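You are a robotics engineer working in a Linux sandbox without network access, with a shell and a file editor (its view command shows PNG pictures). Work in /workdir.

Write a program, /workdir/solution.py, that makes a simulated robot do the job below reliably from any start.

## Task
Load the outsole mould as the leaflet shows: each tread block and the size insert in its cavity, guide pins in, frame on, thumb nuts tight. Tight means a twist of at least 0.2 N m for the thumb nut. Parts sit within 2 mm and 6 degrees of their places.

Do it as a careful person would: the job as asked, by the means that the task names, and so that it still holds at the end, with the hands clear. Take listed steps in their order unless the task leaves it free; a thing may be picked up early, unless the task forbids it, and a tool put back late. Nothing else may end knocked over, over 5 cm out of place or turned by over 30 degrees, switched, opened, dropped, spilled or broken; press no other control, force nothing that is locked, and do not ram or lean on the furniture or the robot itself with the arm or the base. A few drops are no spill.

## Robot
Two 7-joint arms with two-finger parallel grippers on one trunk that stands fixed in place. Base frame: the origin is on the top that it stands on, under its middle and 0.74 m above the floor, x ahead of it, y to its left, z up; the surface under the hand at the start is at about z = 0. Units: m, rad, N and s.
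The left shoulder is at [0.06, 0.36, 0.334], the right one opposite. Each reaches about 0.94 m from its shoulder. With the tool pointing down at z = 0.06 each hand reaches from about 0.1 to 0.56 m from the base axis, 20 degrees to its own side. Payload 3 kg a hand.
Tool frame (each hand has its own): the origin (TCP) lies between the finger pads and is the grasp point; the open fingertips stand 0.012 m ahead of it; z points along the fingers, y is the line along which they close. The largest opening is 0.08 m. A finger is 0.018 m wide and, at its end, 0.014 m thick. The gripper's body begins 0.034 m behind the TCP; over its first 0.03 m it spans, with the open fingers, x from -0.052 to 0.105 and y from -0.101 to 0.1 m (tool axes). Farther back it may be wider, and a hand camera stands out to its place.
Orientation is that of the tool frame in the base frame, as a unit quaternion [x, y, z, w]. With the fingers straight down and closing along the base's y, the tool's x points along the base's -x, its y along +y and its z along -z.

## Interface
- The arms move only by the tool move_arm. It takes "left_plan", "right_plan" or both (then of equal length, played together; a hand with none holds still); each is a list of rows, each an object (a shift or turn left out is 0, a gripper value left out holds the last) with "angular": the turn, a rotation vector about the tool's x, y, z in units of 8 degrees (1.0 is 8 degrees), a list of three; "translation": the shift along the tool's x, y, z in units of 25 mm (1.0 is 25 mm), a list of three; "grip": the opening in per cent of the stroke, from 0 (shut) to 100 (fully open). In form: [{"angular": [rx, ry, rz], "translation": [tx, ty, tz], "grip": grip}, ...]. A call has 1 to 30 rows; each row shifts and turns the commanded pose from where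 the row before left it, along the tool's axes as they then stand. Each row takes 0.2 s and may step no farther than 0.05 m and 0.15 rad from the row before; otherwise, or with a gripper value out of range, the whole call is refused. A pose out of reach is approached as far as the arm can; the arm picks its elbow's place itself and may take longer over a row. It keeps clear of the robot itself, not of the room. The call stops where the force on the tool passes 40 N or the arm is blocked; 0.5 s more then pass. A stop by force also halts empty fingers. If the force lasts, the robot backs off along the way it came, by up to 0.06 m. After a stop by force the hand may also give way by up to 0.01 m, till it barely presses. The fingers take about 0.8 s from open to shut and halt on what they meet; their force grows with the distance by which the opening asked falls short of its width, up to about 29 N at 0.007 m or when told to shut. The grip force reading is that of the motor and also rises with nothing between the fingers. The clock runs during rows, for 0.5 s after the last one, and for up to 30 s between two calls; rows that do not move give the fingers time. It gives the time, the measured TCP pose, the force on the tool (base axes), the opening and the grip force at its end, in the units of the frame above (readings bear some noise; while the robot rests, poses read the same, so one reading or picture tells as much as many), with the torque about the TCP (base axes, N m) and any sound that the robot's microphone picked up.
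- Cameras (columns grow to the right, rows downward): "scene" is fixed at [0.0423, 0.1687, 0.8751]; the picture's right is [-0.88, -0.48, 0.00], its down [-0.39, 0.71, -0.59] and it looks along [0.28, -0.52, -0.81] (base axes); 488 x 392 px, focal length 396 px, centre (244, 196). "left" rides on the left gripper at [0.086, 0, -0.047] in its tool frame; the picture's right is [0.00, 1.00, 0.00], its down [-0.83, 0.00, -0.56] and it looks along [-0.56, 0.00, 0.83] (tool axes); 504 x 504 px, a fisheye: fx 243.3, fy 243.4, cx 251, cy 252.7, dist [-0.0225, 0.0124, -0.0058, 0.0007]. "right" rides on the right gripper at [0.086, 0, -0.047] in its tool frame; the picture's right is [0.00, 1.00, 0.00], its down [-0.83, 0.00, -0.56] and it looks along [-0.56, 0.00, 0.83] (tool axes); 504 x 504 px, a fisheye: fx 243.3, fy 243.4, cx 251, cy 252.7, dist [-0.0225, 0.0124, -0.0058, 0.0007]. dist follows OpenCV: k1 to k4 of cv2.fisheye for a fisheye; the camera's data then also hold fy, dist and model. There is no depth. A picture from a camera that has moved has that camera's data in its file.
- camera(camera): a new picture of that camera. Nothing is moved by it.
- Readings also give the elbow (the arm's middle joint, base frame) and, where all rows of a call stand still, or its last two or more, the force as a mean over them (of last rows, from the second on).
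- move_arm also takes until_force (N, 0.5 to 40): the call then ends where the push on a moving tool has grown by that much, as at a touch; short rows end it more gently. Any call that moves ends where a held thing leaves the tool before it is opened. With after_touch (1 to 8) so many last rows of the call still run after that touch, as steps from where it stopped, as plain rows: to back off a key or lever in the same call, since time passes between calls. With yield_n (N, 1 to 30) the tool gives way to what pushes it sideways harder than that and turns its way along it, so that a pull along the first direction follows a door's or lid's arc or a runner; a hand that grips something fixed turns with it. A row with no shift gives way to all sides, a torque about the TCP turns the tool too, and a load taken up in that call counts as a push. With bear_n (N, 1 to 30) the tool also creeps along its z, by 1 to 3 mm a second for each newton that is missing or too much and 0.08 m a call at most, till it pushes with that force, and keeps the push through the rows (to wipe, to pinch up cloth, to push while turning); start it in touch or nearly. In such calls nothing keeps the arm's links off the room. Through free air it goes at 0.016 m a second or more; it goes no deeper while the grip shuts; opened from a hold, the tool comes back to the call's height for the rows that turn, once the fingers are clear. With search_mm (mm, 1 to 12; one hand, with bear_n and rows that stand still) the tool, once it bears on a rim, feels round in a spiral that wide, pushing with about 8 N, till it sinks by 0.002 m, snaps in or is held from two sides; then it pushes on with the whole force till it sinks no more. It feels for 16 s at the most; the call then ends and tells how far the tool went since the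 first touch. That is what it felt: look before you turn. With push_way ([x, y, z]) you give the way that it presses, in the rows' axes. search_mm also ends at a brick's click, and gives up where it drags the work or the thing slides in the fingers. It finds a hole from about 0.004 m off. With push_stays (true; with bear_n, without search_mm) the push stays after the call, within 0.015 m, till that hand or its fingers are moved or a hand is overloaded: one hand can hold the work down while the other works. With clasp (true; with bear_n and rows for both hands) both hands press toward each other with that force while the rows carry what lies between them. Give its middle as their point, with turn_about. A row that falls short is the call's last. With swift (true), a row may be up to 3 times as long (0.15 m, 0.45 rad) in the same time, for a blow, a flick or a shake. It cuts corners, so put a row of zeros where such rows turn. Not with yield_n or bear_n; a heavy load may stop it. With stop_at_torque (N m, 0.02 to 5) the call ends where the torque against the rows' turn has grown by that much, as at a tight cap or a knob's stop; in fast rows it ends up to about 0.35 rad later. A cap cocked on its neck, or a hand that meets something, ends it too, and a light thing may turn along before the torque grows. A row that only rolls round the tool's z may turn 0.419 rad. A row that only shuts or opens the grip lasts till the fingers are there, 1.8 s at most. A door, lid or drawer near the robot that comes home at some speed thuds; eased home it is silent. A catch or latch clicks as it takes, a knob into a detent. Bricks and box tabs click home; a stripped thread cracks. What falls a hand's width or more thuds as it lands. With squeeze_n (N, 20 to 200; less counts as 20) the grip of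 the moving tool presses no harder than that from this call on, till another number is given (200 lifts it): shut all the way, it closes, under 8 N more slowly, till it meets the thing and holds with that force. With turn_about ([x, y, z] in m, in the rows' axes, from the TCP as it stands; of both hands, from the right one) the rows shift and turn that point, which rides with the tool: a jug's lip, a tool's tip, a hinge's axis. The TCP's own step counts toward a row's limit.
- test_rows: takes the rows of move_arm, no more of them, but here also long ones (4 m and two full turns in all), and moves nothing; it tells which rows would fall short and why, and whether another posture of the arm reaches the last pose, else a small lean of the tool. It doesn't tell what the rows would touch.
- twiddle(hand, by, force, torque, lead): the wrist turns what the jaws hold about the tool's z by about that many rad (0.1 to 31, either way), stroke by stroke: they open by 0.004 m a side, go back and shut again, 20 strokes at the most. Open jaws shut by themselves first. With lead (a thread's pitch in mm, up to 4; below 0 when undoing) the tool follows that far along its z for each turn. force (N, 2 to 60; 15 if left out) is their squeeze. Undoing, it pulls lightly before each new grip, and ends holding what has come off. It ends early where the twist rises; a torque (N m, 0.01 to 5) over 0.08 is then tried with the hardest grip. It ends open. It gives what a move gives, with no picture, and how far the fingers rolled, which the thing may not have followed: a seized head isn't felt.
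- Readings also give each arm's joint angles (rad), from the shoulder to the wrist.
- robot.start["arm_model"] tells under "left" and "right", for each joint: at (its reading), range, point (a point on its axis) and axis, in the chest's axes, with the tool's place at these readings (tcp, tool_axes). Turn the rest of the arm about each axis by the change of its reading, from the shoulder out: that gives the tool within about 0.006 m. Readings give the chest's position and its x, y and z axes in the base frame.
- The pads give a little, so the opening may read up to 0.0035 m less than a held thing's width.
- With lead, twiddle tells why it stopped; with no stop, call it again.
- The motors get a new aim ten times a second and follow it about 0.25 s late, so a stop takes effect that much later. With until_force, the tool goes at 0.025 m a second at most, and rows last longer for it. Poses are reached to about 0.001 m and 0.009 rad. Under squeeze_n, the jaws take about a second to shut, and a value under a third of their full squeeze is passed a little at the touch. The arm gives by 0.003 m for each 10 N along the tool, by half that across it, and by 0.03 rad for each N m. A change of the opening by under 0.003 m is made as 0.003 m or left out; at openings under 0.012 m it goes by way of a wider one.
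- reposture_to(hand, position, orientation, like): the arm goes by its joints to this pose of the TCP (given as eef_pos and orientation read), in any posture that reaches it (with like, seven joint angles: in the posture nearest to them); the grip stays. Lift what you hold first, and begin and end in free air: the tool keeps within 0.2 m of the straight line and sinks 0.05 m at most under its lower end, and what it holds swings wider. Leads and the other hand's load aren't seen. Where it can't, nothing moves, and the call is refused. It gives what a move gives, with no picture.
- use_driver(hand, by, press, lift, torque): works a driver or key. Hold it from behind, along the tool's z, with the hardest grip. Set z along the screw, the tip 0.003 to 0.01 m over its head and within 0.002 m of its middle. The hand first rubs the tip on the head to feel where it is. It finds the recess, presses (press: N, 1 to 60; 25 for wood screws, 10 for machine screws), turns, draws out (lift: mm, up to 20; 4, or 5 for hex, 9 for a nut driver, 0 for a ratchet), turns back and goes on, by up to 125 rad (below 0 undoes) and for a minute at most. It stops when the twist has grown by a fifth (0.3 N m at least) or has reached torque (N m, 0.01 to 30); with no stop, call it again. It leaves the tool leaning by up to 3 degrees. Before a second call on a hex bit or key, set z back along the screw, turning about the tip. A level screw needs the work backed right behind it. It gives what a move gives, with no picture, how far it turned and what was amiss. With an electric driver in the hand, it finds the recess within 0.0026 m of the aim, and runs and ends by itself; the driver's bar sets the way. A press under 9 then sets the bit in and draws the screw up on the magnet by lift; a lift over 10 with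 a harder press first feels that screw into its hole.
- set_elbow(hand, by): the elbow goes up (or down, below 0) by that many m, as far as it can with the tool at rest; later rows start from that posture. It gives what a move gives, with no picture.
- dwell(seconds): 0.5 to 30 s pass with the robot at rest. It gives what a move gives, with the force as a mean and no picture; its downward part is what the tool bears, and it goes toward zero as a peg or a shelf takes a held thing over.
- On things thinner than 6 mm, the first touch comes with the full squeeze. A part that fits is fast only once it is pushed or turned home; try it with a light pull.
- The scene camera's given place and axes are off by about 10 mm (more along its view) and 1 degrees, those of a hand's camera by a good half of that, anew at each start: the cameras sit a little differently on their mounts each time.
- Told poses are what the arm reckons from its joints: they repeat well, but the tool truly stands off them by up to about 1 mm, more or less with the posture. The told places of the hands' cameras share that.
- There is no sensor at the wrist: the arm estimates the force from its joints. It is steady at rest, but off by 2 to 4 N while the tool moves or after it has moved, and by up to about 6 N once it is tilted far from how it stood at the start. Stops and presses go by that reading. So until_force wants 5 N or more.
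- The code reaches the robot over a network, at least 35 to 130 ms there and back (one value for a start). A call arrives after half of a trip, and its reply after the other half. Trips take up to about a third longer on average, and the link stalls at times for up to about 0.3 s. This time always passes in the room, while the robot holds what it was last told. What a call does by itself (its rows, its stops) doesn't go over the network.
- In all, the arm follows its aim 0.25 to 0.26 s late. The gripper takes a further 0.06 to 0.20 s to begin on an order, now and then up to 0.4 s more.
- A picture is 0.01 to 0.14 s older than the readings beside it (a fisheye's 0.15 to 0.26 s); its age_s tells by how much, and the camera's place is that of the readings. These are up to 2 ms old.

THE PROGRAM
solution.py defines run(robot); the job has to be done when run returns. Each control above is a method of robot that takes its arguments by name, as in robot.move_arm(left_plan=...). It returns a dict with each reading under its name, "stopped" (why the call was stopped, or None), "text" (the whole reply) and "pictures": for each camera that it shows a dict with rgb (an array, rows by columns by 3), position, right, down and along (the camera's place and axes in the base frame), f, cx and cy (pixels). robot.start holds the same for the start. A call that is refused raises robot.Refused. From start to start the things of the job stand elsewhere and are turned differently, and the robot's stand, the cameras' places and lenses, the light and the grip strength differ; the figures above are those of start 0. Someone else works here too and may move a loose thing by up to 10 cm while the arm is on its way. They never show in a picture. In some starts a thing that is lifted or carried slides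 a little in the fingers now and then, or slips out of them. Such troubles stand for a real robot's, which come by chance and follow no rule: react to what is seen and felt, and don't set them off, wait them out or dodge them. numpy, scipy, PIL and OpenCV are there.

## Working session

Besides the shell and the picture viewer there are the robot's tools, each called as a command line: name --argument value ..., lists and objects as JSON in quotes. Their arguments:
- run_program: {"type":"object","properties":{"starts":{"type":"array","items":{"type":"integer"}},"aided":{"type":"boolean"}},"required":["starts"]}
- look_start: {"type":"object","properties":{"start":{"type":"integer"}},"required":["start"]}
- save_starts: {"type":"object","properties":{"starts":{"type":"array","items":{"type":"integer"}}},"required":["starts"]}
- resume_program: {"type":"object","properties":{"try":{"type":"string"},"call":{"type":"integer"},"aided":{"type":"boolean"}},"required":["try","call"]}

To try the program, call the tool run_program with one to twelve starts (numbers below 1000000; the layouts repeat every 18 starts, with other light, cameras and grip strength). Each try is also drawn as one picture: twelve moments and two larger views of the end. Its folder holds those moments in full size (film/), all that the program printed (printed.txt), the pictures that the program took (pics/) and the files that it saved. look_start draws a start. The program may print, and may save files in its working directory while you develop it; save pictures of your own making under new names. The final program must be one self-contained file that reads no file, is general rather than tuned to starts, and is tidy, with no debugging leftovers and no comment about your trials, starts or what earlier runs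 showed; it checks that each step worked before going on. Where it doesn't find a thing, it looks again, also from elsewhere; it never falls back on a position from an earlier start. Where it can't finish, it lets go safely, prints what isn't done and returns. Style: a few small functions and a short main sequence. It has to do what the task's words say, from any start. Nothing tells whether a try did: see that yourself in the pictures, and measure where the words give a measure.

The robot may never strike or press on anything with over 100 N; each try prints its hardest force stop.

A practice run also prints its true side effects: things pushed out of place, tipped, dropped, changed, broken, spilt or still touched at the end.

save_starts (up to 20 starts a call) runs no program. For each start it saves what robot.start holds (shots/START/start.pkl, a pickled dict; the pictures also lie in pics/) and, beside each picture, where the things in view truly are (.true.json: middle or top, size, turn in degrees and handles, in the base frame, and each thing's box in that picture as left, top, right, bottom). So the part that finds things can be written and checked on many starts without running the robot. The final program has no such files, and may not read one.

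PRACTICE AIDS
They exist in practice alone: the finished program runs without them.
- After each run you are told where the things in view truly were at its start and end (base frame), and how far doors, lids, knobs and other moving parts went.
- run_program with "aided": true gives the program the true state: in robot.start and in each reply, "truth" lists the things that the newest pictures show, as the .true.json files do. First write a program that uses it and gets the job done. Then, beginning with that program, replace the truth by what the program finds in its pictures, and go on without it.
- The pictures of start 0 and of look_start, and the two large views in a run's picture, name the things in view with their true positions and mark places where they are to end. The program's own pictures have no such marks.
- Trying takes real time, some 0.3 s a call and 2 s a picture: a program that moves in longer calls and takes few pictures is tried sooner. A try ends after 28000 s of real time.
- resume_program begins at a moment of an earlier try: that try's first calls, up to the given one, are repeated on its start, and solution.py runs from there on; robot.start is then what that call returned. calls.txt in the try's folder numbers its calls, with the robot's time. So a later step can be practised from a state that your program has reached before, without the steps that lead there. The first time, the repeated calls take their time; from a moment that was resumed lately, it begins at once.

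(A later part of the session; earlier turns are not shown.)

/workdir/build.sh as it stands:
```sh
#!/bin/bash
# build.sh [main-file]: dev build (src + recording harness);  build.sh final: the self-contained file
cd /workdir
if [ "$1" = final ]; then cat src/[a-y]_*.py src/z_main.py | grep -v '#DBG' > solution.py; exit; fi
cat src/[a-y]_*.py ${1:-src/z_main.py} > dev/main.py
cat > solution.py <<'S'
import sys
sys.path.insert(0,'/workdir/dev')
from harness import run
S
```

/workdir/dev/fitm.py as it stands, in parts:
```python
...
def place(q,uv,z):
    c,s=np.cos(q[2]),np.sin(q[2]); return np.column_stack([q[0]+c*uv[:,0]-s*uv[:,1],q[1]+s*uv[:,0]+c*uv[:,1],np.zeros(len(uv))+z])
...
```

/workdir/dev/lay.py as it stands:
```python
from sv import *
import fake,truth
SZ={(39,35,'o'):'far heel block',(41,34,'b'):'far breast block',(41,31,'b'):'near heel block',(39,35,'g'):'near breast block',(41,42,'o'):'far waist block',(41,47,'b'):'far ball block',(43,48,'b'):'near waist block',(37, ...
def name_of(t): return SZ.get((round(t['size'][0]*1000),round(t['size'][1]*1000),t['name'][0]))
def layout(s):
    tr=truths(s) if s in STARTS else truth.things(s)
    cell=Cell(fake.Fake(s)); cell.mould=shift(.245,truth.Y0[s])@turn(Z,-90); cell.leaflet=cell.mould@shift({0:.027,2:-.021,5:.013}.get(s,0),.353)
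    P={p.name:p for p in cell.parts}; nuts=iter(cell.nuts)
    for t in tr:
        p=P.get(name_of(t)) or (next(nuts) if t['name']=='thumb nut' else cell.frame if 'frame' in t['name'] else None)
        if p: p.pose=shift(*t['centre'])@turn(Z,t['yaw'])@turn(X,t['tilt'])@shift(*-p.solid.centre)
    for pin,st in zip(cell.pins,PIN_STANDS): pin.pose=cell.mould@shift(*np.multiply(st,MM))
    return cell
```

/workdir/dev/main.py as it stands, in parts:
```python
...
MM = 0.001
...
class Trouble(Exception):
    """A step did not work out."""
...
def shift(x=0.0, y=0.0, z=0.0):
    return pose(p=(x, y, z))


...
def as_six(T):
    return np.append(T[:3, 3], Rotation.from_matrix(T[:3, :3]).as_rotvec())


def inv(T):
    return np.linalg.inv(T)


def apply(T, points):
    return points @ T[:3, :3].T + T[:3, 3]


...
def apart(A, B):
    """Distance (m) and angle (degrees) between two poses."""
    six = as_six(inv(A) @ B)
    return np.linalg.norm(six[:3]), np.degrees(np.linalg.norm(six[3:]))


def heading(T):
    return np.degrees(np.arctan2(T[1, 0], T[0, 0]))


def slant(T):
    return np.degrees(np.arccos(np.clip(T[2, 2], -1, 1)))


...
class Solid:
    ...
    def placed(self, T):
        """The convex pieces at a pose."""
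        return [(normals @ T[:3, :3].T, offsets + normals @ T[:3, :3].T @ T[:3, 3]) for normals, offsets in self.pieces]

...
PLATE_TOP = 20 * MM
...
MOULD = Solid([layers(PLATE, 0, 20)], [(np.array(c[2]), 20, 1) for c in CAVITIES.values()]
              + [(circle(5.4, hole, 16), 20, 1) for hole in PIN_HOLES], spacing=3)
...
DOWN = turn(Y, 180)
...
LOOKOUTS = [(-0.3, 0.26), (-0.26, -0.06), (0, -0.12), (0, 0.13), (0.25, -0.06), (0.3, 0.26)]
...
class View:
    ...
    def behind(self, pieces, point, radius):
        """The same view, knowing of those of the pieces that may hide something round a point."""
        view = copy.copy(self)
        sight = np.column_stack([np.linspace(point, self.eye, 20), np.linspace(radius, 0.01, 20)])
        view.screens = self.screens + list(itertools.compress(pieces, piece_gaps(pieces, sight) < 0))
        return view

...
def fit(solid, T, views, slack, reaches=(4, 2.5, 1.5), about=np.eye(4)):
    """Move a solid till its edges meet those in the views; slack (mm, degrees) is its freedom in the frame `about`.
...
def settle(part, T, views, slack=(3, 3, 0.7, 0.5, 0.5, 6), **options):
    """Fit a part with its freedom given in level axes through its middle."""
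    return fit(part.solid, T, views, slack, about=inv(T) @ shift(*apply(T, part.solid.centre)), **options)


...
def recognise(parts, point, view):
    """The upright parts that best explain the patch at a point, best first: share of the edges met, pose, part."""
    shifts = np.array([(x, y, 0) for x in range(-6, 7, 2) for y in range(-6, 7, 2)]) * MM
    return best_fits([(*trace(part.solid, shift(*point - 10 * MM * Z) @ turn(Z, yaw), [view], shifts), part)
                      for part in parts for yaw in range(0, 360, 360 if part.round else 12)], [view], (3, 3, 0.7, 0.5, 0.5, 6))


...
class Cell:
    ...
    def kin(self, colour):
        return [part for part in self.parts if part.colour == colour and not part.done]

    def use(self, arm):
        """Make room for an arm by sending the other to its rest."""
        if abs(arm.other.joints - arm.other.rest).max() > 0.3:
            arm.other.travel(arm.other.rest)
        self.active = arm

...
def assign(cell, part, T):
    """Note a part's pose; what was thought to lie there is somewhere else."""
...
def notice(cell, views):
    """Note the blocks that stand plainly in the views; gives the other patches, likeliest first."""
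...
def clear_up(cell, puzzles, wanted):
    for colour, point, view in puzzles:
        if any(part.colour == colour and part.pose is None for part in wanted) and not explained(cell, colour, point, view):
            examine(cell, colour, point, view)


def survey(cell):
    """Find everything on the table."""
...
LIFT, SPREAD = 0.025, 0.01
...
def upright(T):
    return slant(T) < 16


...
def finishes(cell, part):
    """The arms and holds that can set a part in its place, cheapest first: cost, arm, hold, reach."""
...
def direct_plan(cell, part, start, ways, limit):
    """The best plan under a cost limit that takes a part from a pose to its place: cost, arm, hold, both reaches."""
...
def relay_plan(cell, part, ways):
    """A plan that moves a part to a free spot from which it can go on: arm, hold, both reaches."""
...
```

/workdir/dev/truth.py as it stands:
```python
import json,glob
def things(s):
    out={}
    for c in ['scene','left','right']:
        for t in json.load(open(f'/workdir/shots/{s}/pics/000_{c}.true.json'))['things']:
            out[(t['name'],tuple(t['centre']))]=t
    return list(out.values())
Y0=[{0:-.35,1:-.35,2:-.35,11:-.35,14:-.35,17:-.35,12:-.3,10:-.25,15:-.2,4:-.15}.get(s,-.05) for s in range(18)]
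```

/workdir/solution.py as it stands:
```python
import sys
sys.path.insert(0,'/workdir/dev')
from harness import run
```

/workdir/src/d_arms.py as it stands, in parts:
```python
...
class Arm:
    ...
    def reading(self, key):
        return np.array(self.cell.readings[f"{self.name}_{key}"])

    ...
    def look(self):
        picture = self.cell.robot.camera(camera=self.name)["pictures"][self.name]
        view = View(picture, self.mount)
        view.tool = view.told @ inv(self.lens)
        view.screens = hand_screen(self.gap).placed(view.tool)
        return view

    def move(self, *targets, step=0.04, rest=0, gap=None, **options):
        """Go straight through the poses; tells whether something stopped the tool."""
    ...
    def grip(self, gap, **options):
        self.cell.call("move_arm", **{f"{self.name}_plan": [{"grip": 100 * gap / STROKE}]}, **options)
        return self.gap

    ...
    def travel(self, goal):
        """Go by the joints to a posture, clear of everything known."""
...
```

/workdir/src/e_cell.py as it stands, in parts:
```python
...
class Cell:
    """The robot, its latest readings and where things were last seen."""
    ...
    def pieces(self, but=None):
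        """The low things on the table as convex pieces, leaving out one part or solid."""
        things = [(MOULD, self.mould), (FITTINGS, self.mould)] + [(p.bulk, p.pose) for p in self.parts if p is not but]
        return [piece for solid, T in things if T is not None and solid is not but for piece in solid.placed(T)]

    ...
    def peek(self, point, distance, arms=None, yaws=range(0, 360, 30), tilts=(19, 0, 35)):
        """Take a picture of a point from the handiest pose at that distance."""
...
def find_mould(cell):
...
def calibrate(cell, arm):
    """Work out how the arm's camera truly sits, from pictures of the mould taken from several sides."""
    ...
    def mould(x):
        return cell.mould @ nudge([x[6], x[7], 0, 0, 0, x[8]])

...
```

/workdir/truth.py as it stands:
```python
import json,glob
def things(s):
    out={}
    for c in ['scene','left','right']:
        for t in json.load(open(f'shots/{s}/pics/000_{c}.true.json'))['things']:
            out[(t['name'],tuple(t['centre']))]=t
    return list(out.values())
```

```bash
cd /workdir && python - <<'E'
import sys; sys.path.insert(0,'dev')
from truth import things,Y0
for s in range(18):
    print(s,[(t['centre'],t['yaw'],t['tilt']) for t in things(s) if 'frame' in t['name']],[(t['centre'],t['tilt']) for t in things(s) if 'pin' in t['name']])
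E
cat dev/sv.py; cat dev/t18.py; cat dev/t19.py; cat runs/012_start3/log.txt | tail -20; ls runs/012_start3
```

```text
0 [([0.418, -0.35, 0.016], -90.0, 0)] [([0.468, -0.058, 0.027], 0), ([0.468, -0.642, 0.027], 0)]
1 [([0.418, -0.35, 0.016], -90.0, 0)] [([0.468, -0.058, 0.027], 0), ([0.468, -0.642, 0.027], 0)]
2 [([0.412, -0.353, 0.016], -90.0, 0)] [([0.468, -0.058, 0.027], 0), ([0.468, -0.642, 0.027], 0)]
3 [([0.413, -0.048, 0.016], -91.0, 0)] [([0.468, 0.242, 0.027], 0), ([0.468, -0.342, 0.027], 0)]
4 [([0.418, -0.15, 0.016], -90.0, 0)] [([0.468, 0.142, 0.027], 0), ([0.468, -0.442, 0.027], 0)]
5 [([0.405, -0.045, 0.016], -89.0, 0)] [([0.468, 0.242, 0.027], 0), ([0.468, -0.342, 0.027], 0)]
6 [([0.418, -0.05, 0.016], -90.0, 0)] [([0.468, 0.242, 0.027], 0), ([0.468, -0.342, 0.027], 0)]
7 [([0.412, -0.049, 0.016], -91.0, 0)] [([0.468, 0.242, 0.027], 0), ([0.468, -0.342, 0.027], 0)]
8 [([0.418, -0.05, 0.016], -90.0, 0)] [([0.468, 0.242, 0.027], 0), ([0.468, -0.342, 0.027], 0)]
9 [([0.418, -0.05, 0.016], -90.0, 0)] [([0.468, 0.242, 0.027], 0), ([0.468, -0.342, 0.027], 0)]
10 [([0.407, -0.245, 0.016], -90.0, 0)] [([0.468, 0.042, 0.027], 0), ([0.468, -0.542, 0.027], 0)]
11 [([0.418, -0.35, 0.016], -90.0, 0)] [([0.468, -0.058, 0.027], 0), ([0.468, -0.642, 0.027], 0)]
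12 [([0.418, -0.3, 0.016], -90.0, 0)] [([0.468, -0.008, 0.027], 0), ([0.468, -0.592, 0.027], 0)]
13 [([0.418, -0.05, 0.016], -90.0, 0)] [([0.468, 0.242, 0.027], 0), ([0.468, -0.342, 0.027], 0)]
14 [([0.418, -0.35, 0.016], -90.0, 0)] [([0.468, -0.058, 0.027], 0), ([0.468, -0.642, 0.027], 0)]
15 [([0.412, -0.202, 0.016], -90.0, 0)] [([0.468, 0.092, 0.027], 0), ([0.468, -0.492, 0.027], 0)]
16 [([0.418, -0.05, 0.016], -90.0, 0)] [([0.468, 0.242, 0.027], 0), ([0.468, -0.342, 0.027], 0)]
17 [([0.418, -0.35, 0.016], -90.0, 0)] [([0.468, -0.058, 0.027], 0), ([0.468, -0.642, 0.027], 0)]
from ba import *
import harness
def survey_data(s):
    d=pickle.load(open(f'/workdir/runs/009_start{s}/survey.pkl','rb'))
    vs=[revive(v) for v in d['views'] if v is not None]
    for v in vs: v.screens=hand_screen(.08).placed(v.tool)
    return vs,d['mould']
def truths(s):
    import truth
    out={(t['name'],tuple(t['centre'])):t for t in truth.things(s)}
    import glob,json
    for f in glob.glob(f'/workdir/runs/009_start{s}/pics/*.true.json'):
        for t in json.load(open(f))['things']: out[(t['name'],tuple(t['centre']))]=t
    st,calls=harness.load(f'/workdir/runs/009_start{s}')
    for c in calls:
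        if isinstance(c[2],dict):
            for t in c[2].get('truth',[]) or []:
                if isinstance(t,dict): out[(t['name'],tuple(t['centre']))]=t
    return list(out.values())
STARTS=[0,1,2,4,5,6,8,11,12,14,16,17]
from sv import *
import time,sys,fake,io,contextlib
for s in map(int,sys.argv[1:]):
    vs,M=survey_data(s); tr=[t for t in truths(s) if any(k in t['name'] for k in('tread','insert','nut'))]
    cell=Cell(fake.Fake(s)); cell.mould=M; it=iter(vs); cell.peek=lambda *a:next(it)
    t0=time.time(); main.survey(cell); t1=time.time()
    with contextlib.redirect_stdout(io.StringIO()) as o: pz=notice(cell,vs)
    shares=sorted(float(l.split('[')[0].split()[-1]) for l in o.getvalue().splitlines())
    bad=[]
    for p in cell.fillings:
        if p.pose is None: bad.append(p.name+' missing'); continue
        t=min(tr,key=lambda t:np.linalg.norm(p.middle-t['centre']))
        if np.linalg.norm(p.middle-t['centre'])>.004 or abs((heading(p.pose)-t['yaw']+180)%360-180)>3: bad.append((p.name,round(np.linalg.norm(p.middle-t['centre'])*1000),round(heading(p.pose)-t['yaw'])))
    print(s,'bad',bad,'shares',shares[:3],'puzzles',[(c[:2],*(apply(inv(M),p)[:2]*1000).round().astype(int).tolist()) for c,p,v in pz if not explained(cell,c,p,v)],round(t1-t0),round(time.time()-t1))
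from lay import *
import sys,time
def hd(h): return round(slant(h.tool@DOWN))
for s in map(int,sys.argv[1:]):
    cell=layout(s); t0=time.time(); out=[]
    for n in cell.nuts:
        if n.pose is not None and n.middle[2]>.02: n.pose=None
    for p in cell.fillings+cell.pins:
        if p.pose is None: out.append('?'); continue
        W=finishes(cell,p)
        if not W: out.append('NOPLACE'); continue
        r=direct_plan(cell,p,p.pose,W,W[0][0]+2.5)
        if r: out.append('%s%.1f+%.1f%s'%(r[0].name[0],r[2].cost,r[3].cost,'t%d'%hd(r[1]) if hd(r[1]) else ''))
        else:
            t1=time.time(); r=relay_plan(cell,p,W)
            out.append('[%s%.1f t%d %.0fs]'%(r[0].name[0],r[2].cost,hd(r[1]),time.time()-t1) if r else 'FAIL(%s %s %d)'%(p.name,(p.middle[:2]*1000).round(),len(pickups(cell,p))))
        p.pose=cell.mould@p.place
    print(s,truth.Y0[s],' '.join(out),round(time.time()-t0),flush=True)
calls.pkl
calls.txt
film
film.png
log.txt
main_used.py
oracle.pkl
pics
printed.txt
solution.py
```

```bash
cd /workdir && cat > src/h_moves.py <<'E'


# ---------------------------------------------------------------- picking up and setting down

def raise_hand(arm, by=LIFT):
    arm.move(shift(z=by) @ arm.aim)


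def confirm(cell, part, at, view):
    """The exact pose of a part that a close view should show at a pose; notes it if it lies otherwise."""
    middle = apply(at, part.solid.centre)
    view = view.behind(cell.pieces(part), middle, 0.04)
    if upright(at) and not part.round:
        share, T, seen = recognise(cell.kin(part.colour), middle + (10 * MM - part.solid.centre[2]) * Z, view)[0]
    else:
        (T, share), seen = settle(part, at, [view], (3, 3, 0.7, 0.5, 0.5, 0) if upright(at) else (3, 3, 0.7, 3, 3, 6)), part
    print(f'   confirm {seen.name} {share:.2f}', fmt(inv(at) @ T), truth_of(part, T))  #DBG
    part.pose = None
    if share > (0.45 if part.round else 0.65):
        assign(cell, seen, T)
    if part.pose is None or np.any(np.greater(apart(at, T), (0.004, 6))):
        raise Trouble(f"the {part.name} is not where it was seen")
    return T


def take(cell, part, arm, hold, begin):
    """Grip a part and lift it; gives its pose in the tool's frame."""
    cell.use(arm)
    arm.travel(begin.posture)
    if arm.gap < hold.width + SPREAD - 2 * MM:
        arm.grip(hold.width + SPREAD)
    T = confirm(cell, part, begin.at, arm.look()) @ hold.tool
    blocked = arm.move(shift(z=LIFT) @ T, rest=2, gap=hold.width + SPREAD) or arm.move(T, step=0.004, until_force=7)
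    width = 0 if blocked else arm.grip(0)
    print(f'   grip {width * 1000:.1f} of {hold.width * 1000:.1f}', fmt(inv(T) @ arm.tool), arm.reading('force'))  #DBG
    if abs(width - hold.width) > 3 * MM:
        arm.grip(hold.width + SPREAD)
        arm.move(shift(z=LIFT) @ arm.aim, begin.hover)
        part.pose = None
        raise Trouble(f"the {part.name} is not between the fingers")
    held = inv(arm.tool) @ T @ inv(hold.tool)
    held[1, 3] = inv(hold.tool)[1, 3]
    arm.load = np.column_stack([apply(held, part.solid.corners[::3]), np.zeros(len(part.solid.corners[::3]))])
    part.pose = None
    arm.move(shift(z=LIFT) @ T, begin.hover)
    return held


def in_hand(part, arm, held, view):
    """The held part's pose in the tool's frame as the view shows it."""
    T, share = fit(part.solid, view.tool @ held, [view], (2, 0.7, 1, 1, 4, 1), about=inv(held))
    print(f'   in hand {share:.2f}', fmt(inv(view.tool) @ T @ inv(held)), 'gap', round(arm.gap * 1000, 1))  #DBG
    return inv(view.tool) @ T


def mould_in(cell, view):
    """The mould's pose as this view shows it, which makes up for small errors of the arm."""
    view = copy.copy(view)
    view.screens = view.screens + [piece for part in cell.parts if part.done for piece in part.bulk.placed(part.pose)]
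    T, share = fit(MOULD, cell.mould, [view], (2, 2, 1, 0.2, 0.2, 0.5), (3, 2, 1.5))
    print(f'   mould {share:.2f}', fmt(inv(cell.mould) @ T))  #DBG
    return T


def insert(cell, part, arm, hold, end, held):
    """Set the held part into its place in the mould."""
    arm.travel(end.posture)
    view = arm.look()
    seen = in_hand(part, arm, held, view)
    view.screens = view.screens + part.solid.placed(view.tool @ held)
    goal = mould_in(cell, view) @ inv(cell.mould) @ end.at
    T = goal @ inv(held)
    entry = PLATE_TOP - part.place[2, 3]
    arm.move(shift(z=LIFT) @ T, shift(z=entry + 3 * MM) @ T, step=0.02)
    stopped = arm.move(shift(z=-3 * MM) @ T, step=0.0015, until_force=8)
    print('   down', stopped, fmt(inv(goal) @ arm.tool @ held), arm.reading('force'), truth_of(part, goal))  #DBG
    arm.grip(hold.width + SPREAD)
    arm.load = np.zeros((0, 4))
    arm.move(shift(z=LIFT) @ T, end.hover, rest=2)
    view = arm.look()
    goal = mould_in(cell, view) @ inv(cell.mould) @ end.at
    T, share = settle(part, goal, [view.behind(cell.pieces(part), goal[:3, 3], 0.04)], (0.5, 0.5, 2, 4, 4, 1))
    print(f'   seated {share:.2f}', fmt(inv(goal) @ T), truth_of(part, goal))  #DBG
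    part.pose, part.done = end.at, True


def set_aside(cell, part, arm, hold, end, held):
    """Set the held part down on the table."""
    arm.travel(end.posture)
    T = end.at @ inv(held)
    arm.move(shift(z=LIFT) @ T, shift(z=6 * MM) @ T)
    arm.move(shift(z=-MM) @ T, step=0.002, until_force=6)
    arm.grip(hold.width + SPREAD)
    arm.load = np.zeros((0, 4))
    arm.move(shift(z=LIFT) @ T, end.hover)
    part.pose = end.at


def find(cell, part):
    """Look for a part all over the table."""
    for u, v in LOOKOUTS:
        if part.pose is not None:
            return
        view = cell.peek(apply(cell.mould, np.array([u, v, 0])), 0.28)
        clear_up(cell, notice(cell, [view] if view else []), [part])
    if part.pose is None:
        raise Trouble(f"the {part.name} is not to be seen")


def load(cell, part):
    """Bring a part to its place, by way of a free spot where no one grip can take it there."""
    for _ in range(4):
        print(part.name, 'call', REC.n)  #DBG
        try:
            find(cell, part)
            ways = finishes(cell, part)
            plan = ways and upright(part.pose) and direct_plan(cell, part, part.pose, ways, ways[0][0] + 2.5)
            put = insert if plan else set_aside
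            plan = plan or relay_plan(cell, part, ways)
            if not plan:
                raise Trouble(f"the {part.name} is out of reach")
            arm, hold, begin, end = plan
            print('  ', put.__name__, arm.name, 'tilt', round(slant(hold.tool @ DOWN)), 'width', round(hold.width * 1000), f'{begin.cost:.1f} {end.cost:.1f}')  #DBG
            put(cell, part, arm, hold, end, take(cell, part, arm, hold, begin))
        except Trouble as trouble:
            print(trouble)
        if part.done:
            return
E
cat > src/y_debug.py <<'E'
def fmt(T):  #DBG
    s = as_six(T)  #DBG
    return '[%.1f %.1f %.1f | %.1f %.1f %.1f]' % (*s[:3] * 1000, *np.degrees(s[3:]))  #DBG
def truth_of(part, T):  #DBG
    things = [t for t in REC.truth or [] if isinstance(t, dict)]  #DBG
    if not things: return ''  #DBG
    c = apply(T, part.solid.centre)  #DBG
    t = min(things, key=lambda t: np.linalg.norm(c - t['centre']))  #DBG
    if np.linalg.norm(c - t['centre']) > 0.03: return 'TRUE none'  #DBG
    return 'TRUE %s yaw %.0f tilt %s' % (((t['centre'] - c) * 1000).round(1), (t['yaw'] - heading(T) + 180) % 360 - 180, t['tilt'])  #DBG
E
cat > src/z_main.py <<'E'


def run(robot):
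    cell = Cell(robot)
    find_mould(cell)
    for arm in cell.arms[::-1]:
        calibrate(cell, arm)
    clear_up(cell, notice(cell, survey(cell)), cell.fillings + cell.nuts)
    for part in cell.fillings + cell.pins:
        load(cell, part)
E
./build.sh && python -c "
import sys; sys.path.insert(0,'dev'); import main"
```

```text
(no output)
```

run_program --starts '[3,7]' --aided true

```text
start 3: the program ran to its end; ended at 493 s after 259 calls; force stops 0; side effects: none; picture: runs/013_start3/film.png
truly, at the start (base frame, m): orange tread block middle [0.223, -0.336, 0.01], turned 74.0 degrees; black tread block middle [0.382, -0.385, 0.01], turned -30.0 degrees; grey tread block middle [0.038, -0.126, 0.01], turned 64.0 degrees; grey tread block middle [0.583, -0.388, 0.01], turned -84.0 degrees; black tread block middle [0.129, -0.128, 0.01], turned -106.0 degrees; black tread block middle [0.383, 0.187, 0.01], turned -22.0 degrees; orange tread block middle [0.531, 0.289, 0.01], turned -13.0 degrees; grey tread block middle [0.134, -0.239, 0.01], turned 31.0 degrees; black tread block middle [0.118, 0.063, 0.01], turned -108.0 degrees; black tread block middle [0.294, 0.158, 0.01], turned 159.0 degrees; orange tread block middle [0.622, -0.305, 0.01], turned -176.0 degrees; brass size insert middle [0.211, 0.184, 0.008], turned 13.0 degrees; blue mould frame middle [0.413, -0.048, 0.016], turned -91.0 degrees; guide pin middle [0.468, 0.242, 0.027], turned 90.0 degrees; guide pin middle [0.468, -0.342, 0.027], turned 90.0 degrees; thumb nut middle [0.157, 0.205, 0.009], turned 169.0 degrees
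truly, at the end (base frame, m): orange tread block middle [0.251, -0.164, 0.024], turned -90.0 degrees; black tread block middle [0.225, -0.134, 0.024], turned -90.0 degrees; grey tread block middle [0.267, -0.132, 0.024], turned -90.0 degrees; grey tread block middle [0.223, -0.098, 0.024], turned -90.0 degrees; black tread block middle [0.268, -0.099, 0.024], turned -90.0 degrees; black tread block middle [0.224, -0.059, 0.024], turned -90.0 degrees; orange tread block middle [0.264, -0.061, 0.024], turned -90.0 degrees; orange tread block middle [0.622, -0.305, 0.01], turned -176.0 degrees; brass size insert middle [0.242, -0.02, 0.022], turned -89.0 degrees; blue mould frame middle [0.413, -0.048, 0.016], turned -91.0 degrees; guide pin middle [0.195, -0.185, 0.026], turned 50.0 degrees; thumb nut middle [0.157, 0.205, 0.009], turned 169.0 degrees; thumb nut middle [0.413, -0.268, 0.009], turned -33.0 degrees; card tube middle [0.335, -0.483, 0.08], turned 90.0 degrees; right upper tongue middle [0.204, -0.6, 0.11], turned to -0.0 degrees (shut 0.0, open 75.0); card tube middle [0.245, -0.483, 0.08], turned 90.0 degrees
truly, parts that move: right upper tongue turns from 0 (shut) to 75 (open) degrees: -0 at the start, -0 to -0 on the way, -0 at the end
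   mould 0.77 [0.6 0.2 0.2 | 0.0 -0.0 0.1]
   seated 0.59 [0.5 -0.0 -1.1 | -0.1 -1.4 0.0] TRUE [ 0.4 -0.  -1.7] yaw -180 tilt 0
 real 661 s, in calls 548 s

start 7: the program ran to its end; ended at 614 s after 327 calls; force stops 0; side effects: none; picture: runs/013_start7/film.png
truly, at the start (base frame, m): orange tread block middle [0.515, -0.381, 0.01], turned 149.0 degrees; black tread block middle [0.364, -0.347, 0.01], turned 133.0 degrees; grey tread block middle [0.228, -0.333, 0.01], turned -102.0 degrees; grey tread block middle [0.053, -0.133, 0.01], turned 60.0 degrees; black tread block middle [0.305, 0.236, 0.01], turned -86.0 degrees; black tread block middle [0.228, 0.167, 0.01], turned -150.0 degrees; orange tread block middle [0.131, 0.225, 0.01], turned -114.0 degrees; grey tread block middle [0.294, -0.375, 0.01], turned 98.0 degrees; black tread block middle [0.091, 0.054, 0.01], turned -54.0 degrees; black tread block middle [0.394, 0.271, 0.01], turned -60.0 degrees; orange tread block middle [0.292, -0.267, 0.01], turned 163.0 degrees; brass size insert middle [0.103, -0.04, 0.008], turned 131.0 degrees; blue mould frame middle [0.412, -0.049, 0.016], turned -91.0 degrees; guide pin middle [0.468, 0.242, 0.027], turned 90.0 degrees; guide pin middle [0.468, -0.342, 0.027], turned 90.0 degrees; thumb nut middle [0.388, 0.154, 0.009], turned 173.0 degrees
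truly, at the end (base frame, m): orange tread block middle [0.25, -0.164, 0.024], turned -90.0 degrees; black tread block middle [0.224, -0.133, 0.024], turned -90.0 degrees; grey tread block middle [0.267, -0.133, 0.024], turned -90.0 degrees; grey tread block middle [0.223, -0.098, 0.024], turned -90.0 degrees; black tread block middle [0.267, -0.099, 0.024], turned -90.0 degrees; black tread block middle [0.224, -0.06, 0.024], turned -90.0 degrees; orange tread block middle [0.263, -0.061, 0.024], turned -90.0 degrees; grey tread block middle [0.229, 0.02, 0.024], turned -90.0 degrees; black tread block middle [0.227, 0.057, 0.024], turned -90.0 degrees; orange tread block middle [0.26, 0.058, 0.024], turned -90.0 degrees; brass size insert middle [0.242, -0.02, 0.022], turned -90.0 degrees; blue mould frame middle [0.412, -0.049, 0.016], turned -91.0 degrees; guide pin middle [0.195, -0.185, 0.026], turned 50.0 degrees; thumb nut middle [0.356, -0.222, 0.009], turned -150.0 degrees; card tube middle [0.335, -0.483, 0.08], turned 90.0 degrees; right upper tongue middle [0.204, -0.6, 0.11], turned to -0.0 degrees (shut 0.0, open 75.0)
truly, parts that move: right upper tongue turns from 0 (shut) to 75 (open) degrees: -0 at the start, -0 to -0 on the way, -0 at the end
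   mould 0.81 [0.2 -0.4 0.3 | 0.0 0.1 0.1]
   seated 0.76 [0.6 0.1 -1.5 | 0.4 -1.6 0.0] TRUE [-0.5 -0.1 -1.7] yaw 180 tilt 0
 real 839 s, in calls 682 s
```

```bash
cd /workdir && cut -c1-150 runs/013_start3/log.txt | grep -v noticed
```

```text
   view 0 0.94
   view 90 0.91
   view 180 0.95
   view -90 0.91
right 4 mount [  1.3   3.   12.    1.2  10.  -15.9  -4.6   2.   19. ] rms 0.3
mould [245.18 -50.52] -89.91631585153085
   view 0 0.93
   view 90 0.95
   view 180 0.93
   view -90 0.88
left 4 mount [-1.4  2.3  4.1  5.4  0.2  3.7 -1.  -0.4 -5. ] rms 0.32
mould [244.74 -49.53] -90.20070229017972
frame 0.92 [ -1.41 168.64  12.24   1.64   1.81  -9.62] leaflet [ -0.2  354.21   0.     0.     0.    -0.33]
   examined far thumb nut 0.66 slant 177 [-253.1  -87.9    5. ] 3
   examined near thumb nut 0.71 slant 16 [221.4 167.8   5.1] 3
size insert call 50
   insert right tilt 0 width 22 0.4 0.6
   confirm size insert 0.78 [0.5 -0.9 -0.3 | -0.0 -0.0 0.4] TRUE [0.  1.9 0.3] yaw -1 tilt 0
   grip 21.5 of 22.0 [-0.0 0.7 -0.1 | -0.1 0.0 -0.0] [-0.7  0.1  0.8]
   in hand 0.89 [-0.6 -0.3 -0.2 | -0.0 1.0 0.0] gap 21.5
   mould 0.85 [1.0 0.1 -0.2 | -0.0 -0.1 0.5]
   down True [-0.5 -0.5 0.1 | 0.3 -0.0 0.1] [-1.6  0.5  0.2] TRUE [0.4 0.5 0.3] yaw 1 tilt 0
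   mould 0.82 [1.0 0.1 -0.3 | -0.0 -0.0 0.4]
   seated 0.82 [0.2 -0.0 -0.2 | 0.4 0.4 0.1] TRUE [0.3 0.5 0.3] yaw 1 tilt 0
far heel block call 63
the far heel block is out of reach
far heel block call 63
the far heel block is out of reach
far heel block call 63
the far heel block is out of reach
far heel block call 63
the far heel block is out of reach
far breast block call 63
   insert right tilt 0 width 10 0.7 0.5
   confirm far breast block 0.83 [-1.2 0.9 -0.6 | -0.0 0.1 -0.0] TRUE [-0.7 -0.6  0.6] yaw 0 tilt 0
   grip 9.7 of 10.0 [0.3 0.0 0.2 | -0.0 -0.2 0.1] [-0.9  0.1  0. ]
   in hand 0.57 [-0.0 0.2 -0.3 | -0.1 -0.9 0.1] gap 9.7
   mould 0.87 [0.1 0.0 -0.3 | -0.1 0.1 0.5]
   down False [-0.2 -0.1 -0.3 | 0.1 -0.0 0.0] [-0.8 -1.1  6.3] TRUE [-0.1 -0.5  0.2] yaw -0 tilt 0
   mould 0.89 [0.4 0.4 -0.4 | -0.1 0.0 0.4]
   seated 0.85 [-0.4 -0.4 -0.4 | -1.0 1.1 0.2] TRUE [-0.6 -0.2  0.4] yaw -0 tilt 0
near heel block call 76
   insert right tilt 0 width 10 0.3 0.4
   confirm near heel block 0.82 [-0.9 -0.2 -0.3 | 0.0 -0.1 0.0] TRUE [ 0.7 -0.1  0.3] yaw -0 tilt 0
   grip 9.7 of 10.0 [0.1 0.2 0.3 | -0.0 -0.2 0.0] [-0.4  1.8  0. ]
   in hand 0.55 [-0.0 -0.2 0.0 | 0.2 -0.6 -0.2] gap 9.7
   mould 0.83 [1.3 0.7 -0.2 | 0.0 -0.1 0.3]
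   down True [0.1 -0.0 -0.1 | 0.2 -0.1 -0.1] [-0.9  1.7  1.2] TRUE [-0.3  0.8  0.3] yaw -0 tilt 1
   mould 0.81 [1.2 0.7 -0.1 | 0.0 -0.0 0.4]
   seated 0.81 [0.5 0.5 -0.7 | 1.3 -1.2 -0.3] TRUE [-0.1  0.8  0.1] yaw -0 tilt 0
near breast block call 89
   insert left tilt 22 width 10 0.6 0.6
   confirm near breast block 0.83 [-1.2 2.4 -0.2 | -0.0 -0.1 0.3] TRUE [ 1.8 -0.2  0.2] yaw 0 tilt 0
   grip 9.4 of 10.0 [-0.3 0.2 -0.6 | -0.0 0.1 0.2] [ 0.9 -3.   0.8]
   in hand 0.57 [-0.5 -0.1 0.0 | 0.2 -1.9 -0.3] gap 9.4
   mould 0.85 [0.0 -0.0 0.5 | -0.1 0.0 0.1]
   down True [-0.3 -0.0 -0.6 | 0.1 -0.1 -0.2] [-0.4  0.6  3.3] TRUE [ 0.8 -0.4 -0.6] yaw 0 tilt 1
   mould 0.80 [-0.1 0.1 0.5 | -0.1 -0.1 -0.0]
   seated 0.80 [0.2 0.3 -0.6 | 0.5 -0.6 -0.3] TRUE [ 0.5 -0.7 -0.4] yaw 0 tilt 0
far waist block call 106
   insert left tilt 0 width 10 0.4 0.3
   confirm far waist block 0.80 [0.7 0.2 -0.3 | -0.0 0.1 -0.6] TRUE [-0.3  0.3  0.3] yaw 1 tilt 0
   grip 9.7 of 10.0 [-0.2 -0.1 0.2 | -0.0 -0.2 0.0] [-0.6 -0.2  2. ]
   in hand 0.64 [-0.2 -0.1 -0.5 | 0.2 -1.2 -0.2] gap 9.7
   mould 0.89 [0.4 0.2 0.1 | -0.0 0.0 -0.0]
   down True [0.2 0.5 -0.3 | 0.1 -0.1 0.2] [-0.9 -0.1  1.4] TRUE [ 1.7 -0.1 -0. ] yaw 0 tilt 0
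   mould 0.87 [0.5 0.1 0.1 | -0.0 0.1 -0.0]
   seated 0.75 [0.3 0.6 -0.1 | 0.7 -1.6 0.3] TRUE [ 0.8  0.1 -0.1] yaw 0 tilt 0
far ball block call 120
   insert left tilt 0 width 10 0.4 0.3
   confirm far ball block 0.86 [-0.7 -0.5 -0.4 | -0.0 0.1 -0.3] TRUE [ 1.  -0.9  0.4] yaw -0 tilt 0
   grip 9.7 of 10.0 [0.1 -0.1 0.6 | 0.0 -0.1 0.1] [-0.2  0.3 -0.6]
   in hand 0.22 [0.5 -0.2 -0.4 | 0.1 0.2 0.1] gap 9.7
   mould 0.89 [0.6 0.0 0.2 | 0.1 0.1 -0.1]
   down True [-0.4 0.9 3.2 | -0.1 -0.2 0.3] [-1.2 -0.9  2.6] TRUE [ 1.2 -0.8  3.8] yaw 0 tilt 0
   mould 0.86 [0.4 -0.1 0.1 | 0.0 0.1 -0.1]
   seated 0.83 [-0.4 0.3 -0.6 | 0.4 1.6 0.3] TRUE [ 1.3  0.  -0. ] yaw 0 tilt 0
near waist block call 133
   insert left tilt 0 width 16 0.5 0.5
   confirm near waist block 0.88 [0.4 -0.6 -0.4 | 0.1 -0.0 -0.3] TRUE [ 0.7 -0.3  0.4] yaw 0 tilt 0
   grip 15.2 of 16.0 [0.4 0.0 0.2 | -0.1 -0.2 -0.1] [ 1.  -1.6  3.1]
   in hand 0.58 [-0.0 0.0 -0.5 | 0.1 -2.3 -0.2] gap 15.2
   mould 0.90 [-0.2 -0.0 0.2 | 0.0 -0.1 0.1]
   down True [0.1 -0.2 -0.4 | -0.1 0.2 -0.0] [ 0.9 -1.2  2.8] TRUE [-0.   0.3 -0.2] yaw 0 tilt 0
   mould 0.88 [-0.1 -0.1 0.2 | 0.0 -0.1 0.0]
   seated 0.86 [-0.4 -0.0 -0.7 | -0.1 0.3 -0.1] TRUE [ 0.1  0.4 -0.2] yaw 0 tilt 0
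near ball block call 147
   insert right tilt 15 width 10 0.5 0.5
   confirm near ball block 0.80 [1.1 1.3 -0.2 | -0.0 -0.0 0.1] TRUE [-0.7  0.5  0.2] yaw 0 tilt 0
   grip 9.4 of 10.0 [0.3 -0.5 -0.4 | -0.1 0.2 0.1] [-0.2  0.1  1.4]
   in hand 0.49 [-0.1 0.1 0.4 | 0.3 -1.0 -0.5] gap 9.4
   mould 0.88 [1.1 0.1 -0.4 | -0.1 0.1 0.3]
   down True [0.0 0.0 0.4 | -0.2 -0.0 -0.2] [-0.8  0.9  1.9] TRUE [-0.1  0.8  0.4] yaw -0 tilt 0
   mould 0.86 [1.2 0.2 -0.3 | -0.0 -0.0 0.4]
   seated 0.73 [-0.6 0.0 2.2 | 1.1 2.7 0.0] TRUE [-0.3  0.8  0.3] yaw -0 tilt 0
far front block call 164
   set_aside left tilt 12 width 16 1.0 0.4
   confirm far front block 0.79 [0.3 -0.1 -0.1 | -0.0 -0.0 -0.5] TRUE [ 0.2 -1.4  0.1] yaw 1 tilt 0
   grip 15.2 of 16.0 [-0.2 -0.5 0.1 | 0.2 -0.1 0.1] [1.  1.5 2.7]
far front block call 178
   insert left tilt 0 width 10 0.8 0.4
   confirm far front block 0.70 [0.3 1.0 0.0 | -0.0 -0.0 0.7] TRUE [ 0.6 -0.3 -0. ] yaw -1 tilt 0
   grip 9.7 of 10.0 [-0.6 -0.1 0.1 | 0.0 -0.0 0.0] [ 0.9 -2.   2.4]
   in hand 0.63 [-0.6 -0.0 -0.2 | 0.0 -1.4 -0.1] gap 9.7
   mould 0.78 [-0.5 0.8 0.6 | -0.1 -0.1 -0.0]
   down True [1.3 0.1 -0.7 | -0.1 0.0 0.1] [-1.  -3.9  3.2] TRUE [-0.2 -0.6 -0.7] yaw 0 tilt 0
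   mould 0.75 [-0.2 0.7 0.3 | -0.1 -0.0 -0.1]
   seated 0.73 [0.3 -0.2 -0.2 | -0.4 -0.9 -0.0] TRUE [-0.1 -0.3 -0.3] yaw 0 tilt 0
near front block call 191
   insert left tilt 12 width 16 0.6 0.6
   confirm near front block 0.86 [-0.1 -0.5 -0.2 | 0.1 0.0 -0.3] TRUE [ 0.4 -0.1  0.2] yaw -0 tilt 0
   grip 15.2 of 16.0 [0.3 0.3 0.0 | 0.1 -0.1 0.1] [ 0.3 -2.1  0.8]
   in hand 0.58 [-0.2 -0.2 0.1 | 0.1 -0.8 -0.2] gap 15.2
   mould 0.81 [-0.0 -0.5 0.0 | 0.0 -0.1 0.1]
   down True [0.4 0.6 0.2 | 0.0 0.2 0.2] [ 2.1 -1.3  1.9] TRUE [ 1.3 -1.  -0.1] yaw 0 tilt 0
   mould 0.80 [0.1 -0.4 0.1 | -0.0 -0.1 0.0]
   seated 0.85 [-0.0 0.1 -0.7 | 0.6 0.3 -0.1] TRUE [ 1.2 -0.9 -0.2] yaw 0 tilt 0
toe block call 205
   set_aside left tilt 22 width 15 0.6 1.6
   confirm toe block 0.80 [0.5 1.5 -0.1 | -0.0 -0.0 -0.5] TRUE [ 1.5 -0.6  0.1] yaw 1 tilt 0
   grip 13.7 of 14.7 [-0.2 -0.1 -0.2 | 0.1 0.0 0.1] [ 0.5 -1.   0.1]
toe block call 217
   insert left tilt 0 width 10 1.1 0.4
   confirm toe block 0.83 [-1.2 -0.2 0.1 | -0.0 -0.0 0.1] TRUE [ 1.3 -0.6 -0.1] yaw -0 tilt 0
   grip 9.7 of 10.0 [-0.2 0.0 0.1 | 0.0 -0.1 0.2] [ 0.4 -0.1  2.4]
   in hand 0.46 [0.3 -0.1 -0.1 | -0.1 1.1 0.2] gap 9.7
   mould 0.70 [-0.5 1.2 0.9 | -0.1 0.0 -0.0]
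   down True [0.2 0.4 2.9 | -0.1 -0.1 0.1] [-0.9 -2.1  2.2] TRUE [ 0.6 -1.8  3.2] yaw -1 tilt 0
   mould 0.67 [-0.1 0.9 0.1 | -0.0 0.0 -0.0]
   seated 0.67 [0.0 0.0 0.0 | -0.5 -0.3 0.1] TRUE [ 0.9 -0.5 -0.1] yaw 0 tilt 0
heel guide pin call 232
   insert left tilt 0 width 10 0.4 0.4
   confirm heel guide pin 0.80 [-0.3 -0.7 -0.0 | -0.1 -0.0 0.0] TRUE [-0.1  0.8  0.5] yaw 120 tilt 0
   grip 9.4 of 10.0 [-0.2 0.5 -0.1 | -0.1 0.3 -0.1] [ 0.5 -1.1  1.7]
   in hand 0.94 [-0.4 -0.0 -0.3 | -0.0 1.0 -0.0] gap 9.4
   mould 0.66 [0.6 -0.2 0.2 | -0.0 -0.0 0.0]
   down True [0.0 0.2 -2.2 | -0.2 -0.2 -0.1] [0.5 1.6 1.5] TRUE [ 0.   0.3 -1.7] yaw 120 tilt 0
   mould 0.62 [0.6 -0.8 0.1 | -0.0 -0.0 -0.1]
   seated 0.86 [0.6 0.0 -0.9 | -0.4 -1.7 -0.0] TRUE [ 0.4  0.3 -1.6] yaw 120 tilt 0
toe guide pin call 246
   insert left tilt 12 width 10 0.5 0.3
   confirm toe guide pin 0.63 [-1.1 0.8 -0.1 | -0.1 -0.0 -0.0] TRUE [ 0.4 -0.7  0.6] yaw -180 tilt 0
   grip 9.0 of 10.0 [-0.3 -0.2 0.1 | 0.0 -0.1 0.1] [ 1.  -0.6  2.8]
   in hand 0.84 [-0.8 0.1 -0.2 | -0.1 -0.2 0.0] gap 9.0
   mould 0.84 [0.3 -0.1 0.1 | 0.0 0.0 0.1]
   down False [-0.4 0.4 -1.5 | -0.1 -0.1 -0.1] [1.7 0.5 4.7] TRUE [ 0.6 -0.2 -1.5] yaw -180 tilt 0
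   mould 0.77 [0.6 0.2 0.2 | 0.0 -0.0 0.1]
   seated 0.59 [0.5 -0.0 -1.1 | -0.1 -1.4 0.0] TRUE [ 0.4 -0.  -1.7] yaw -180 tilt 0
```

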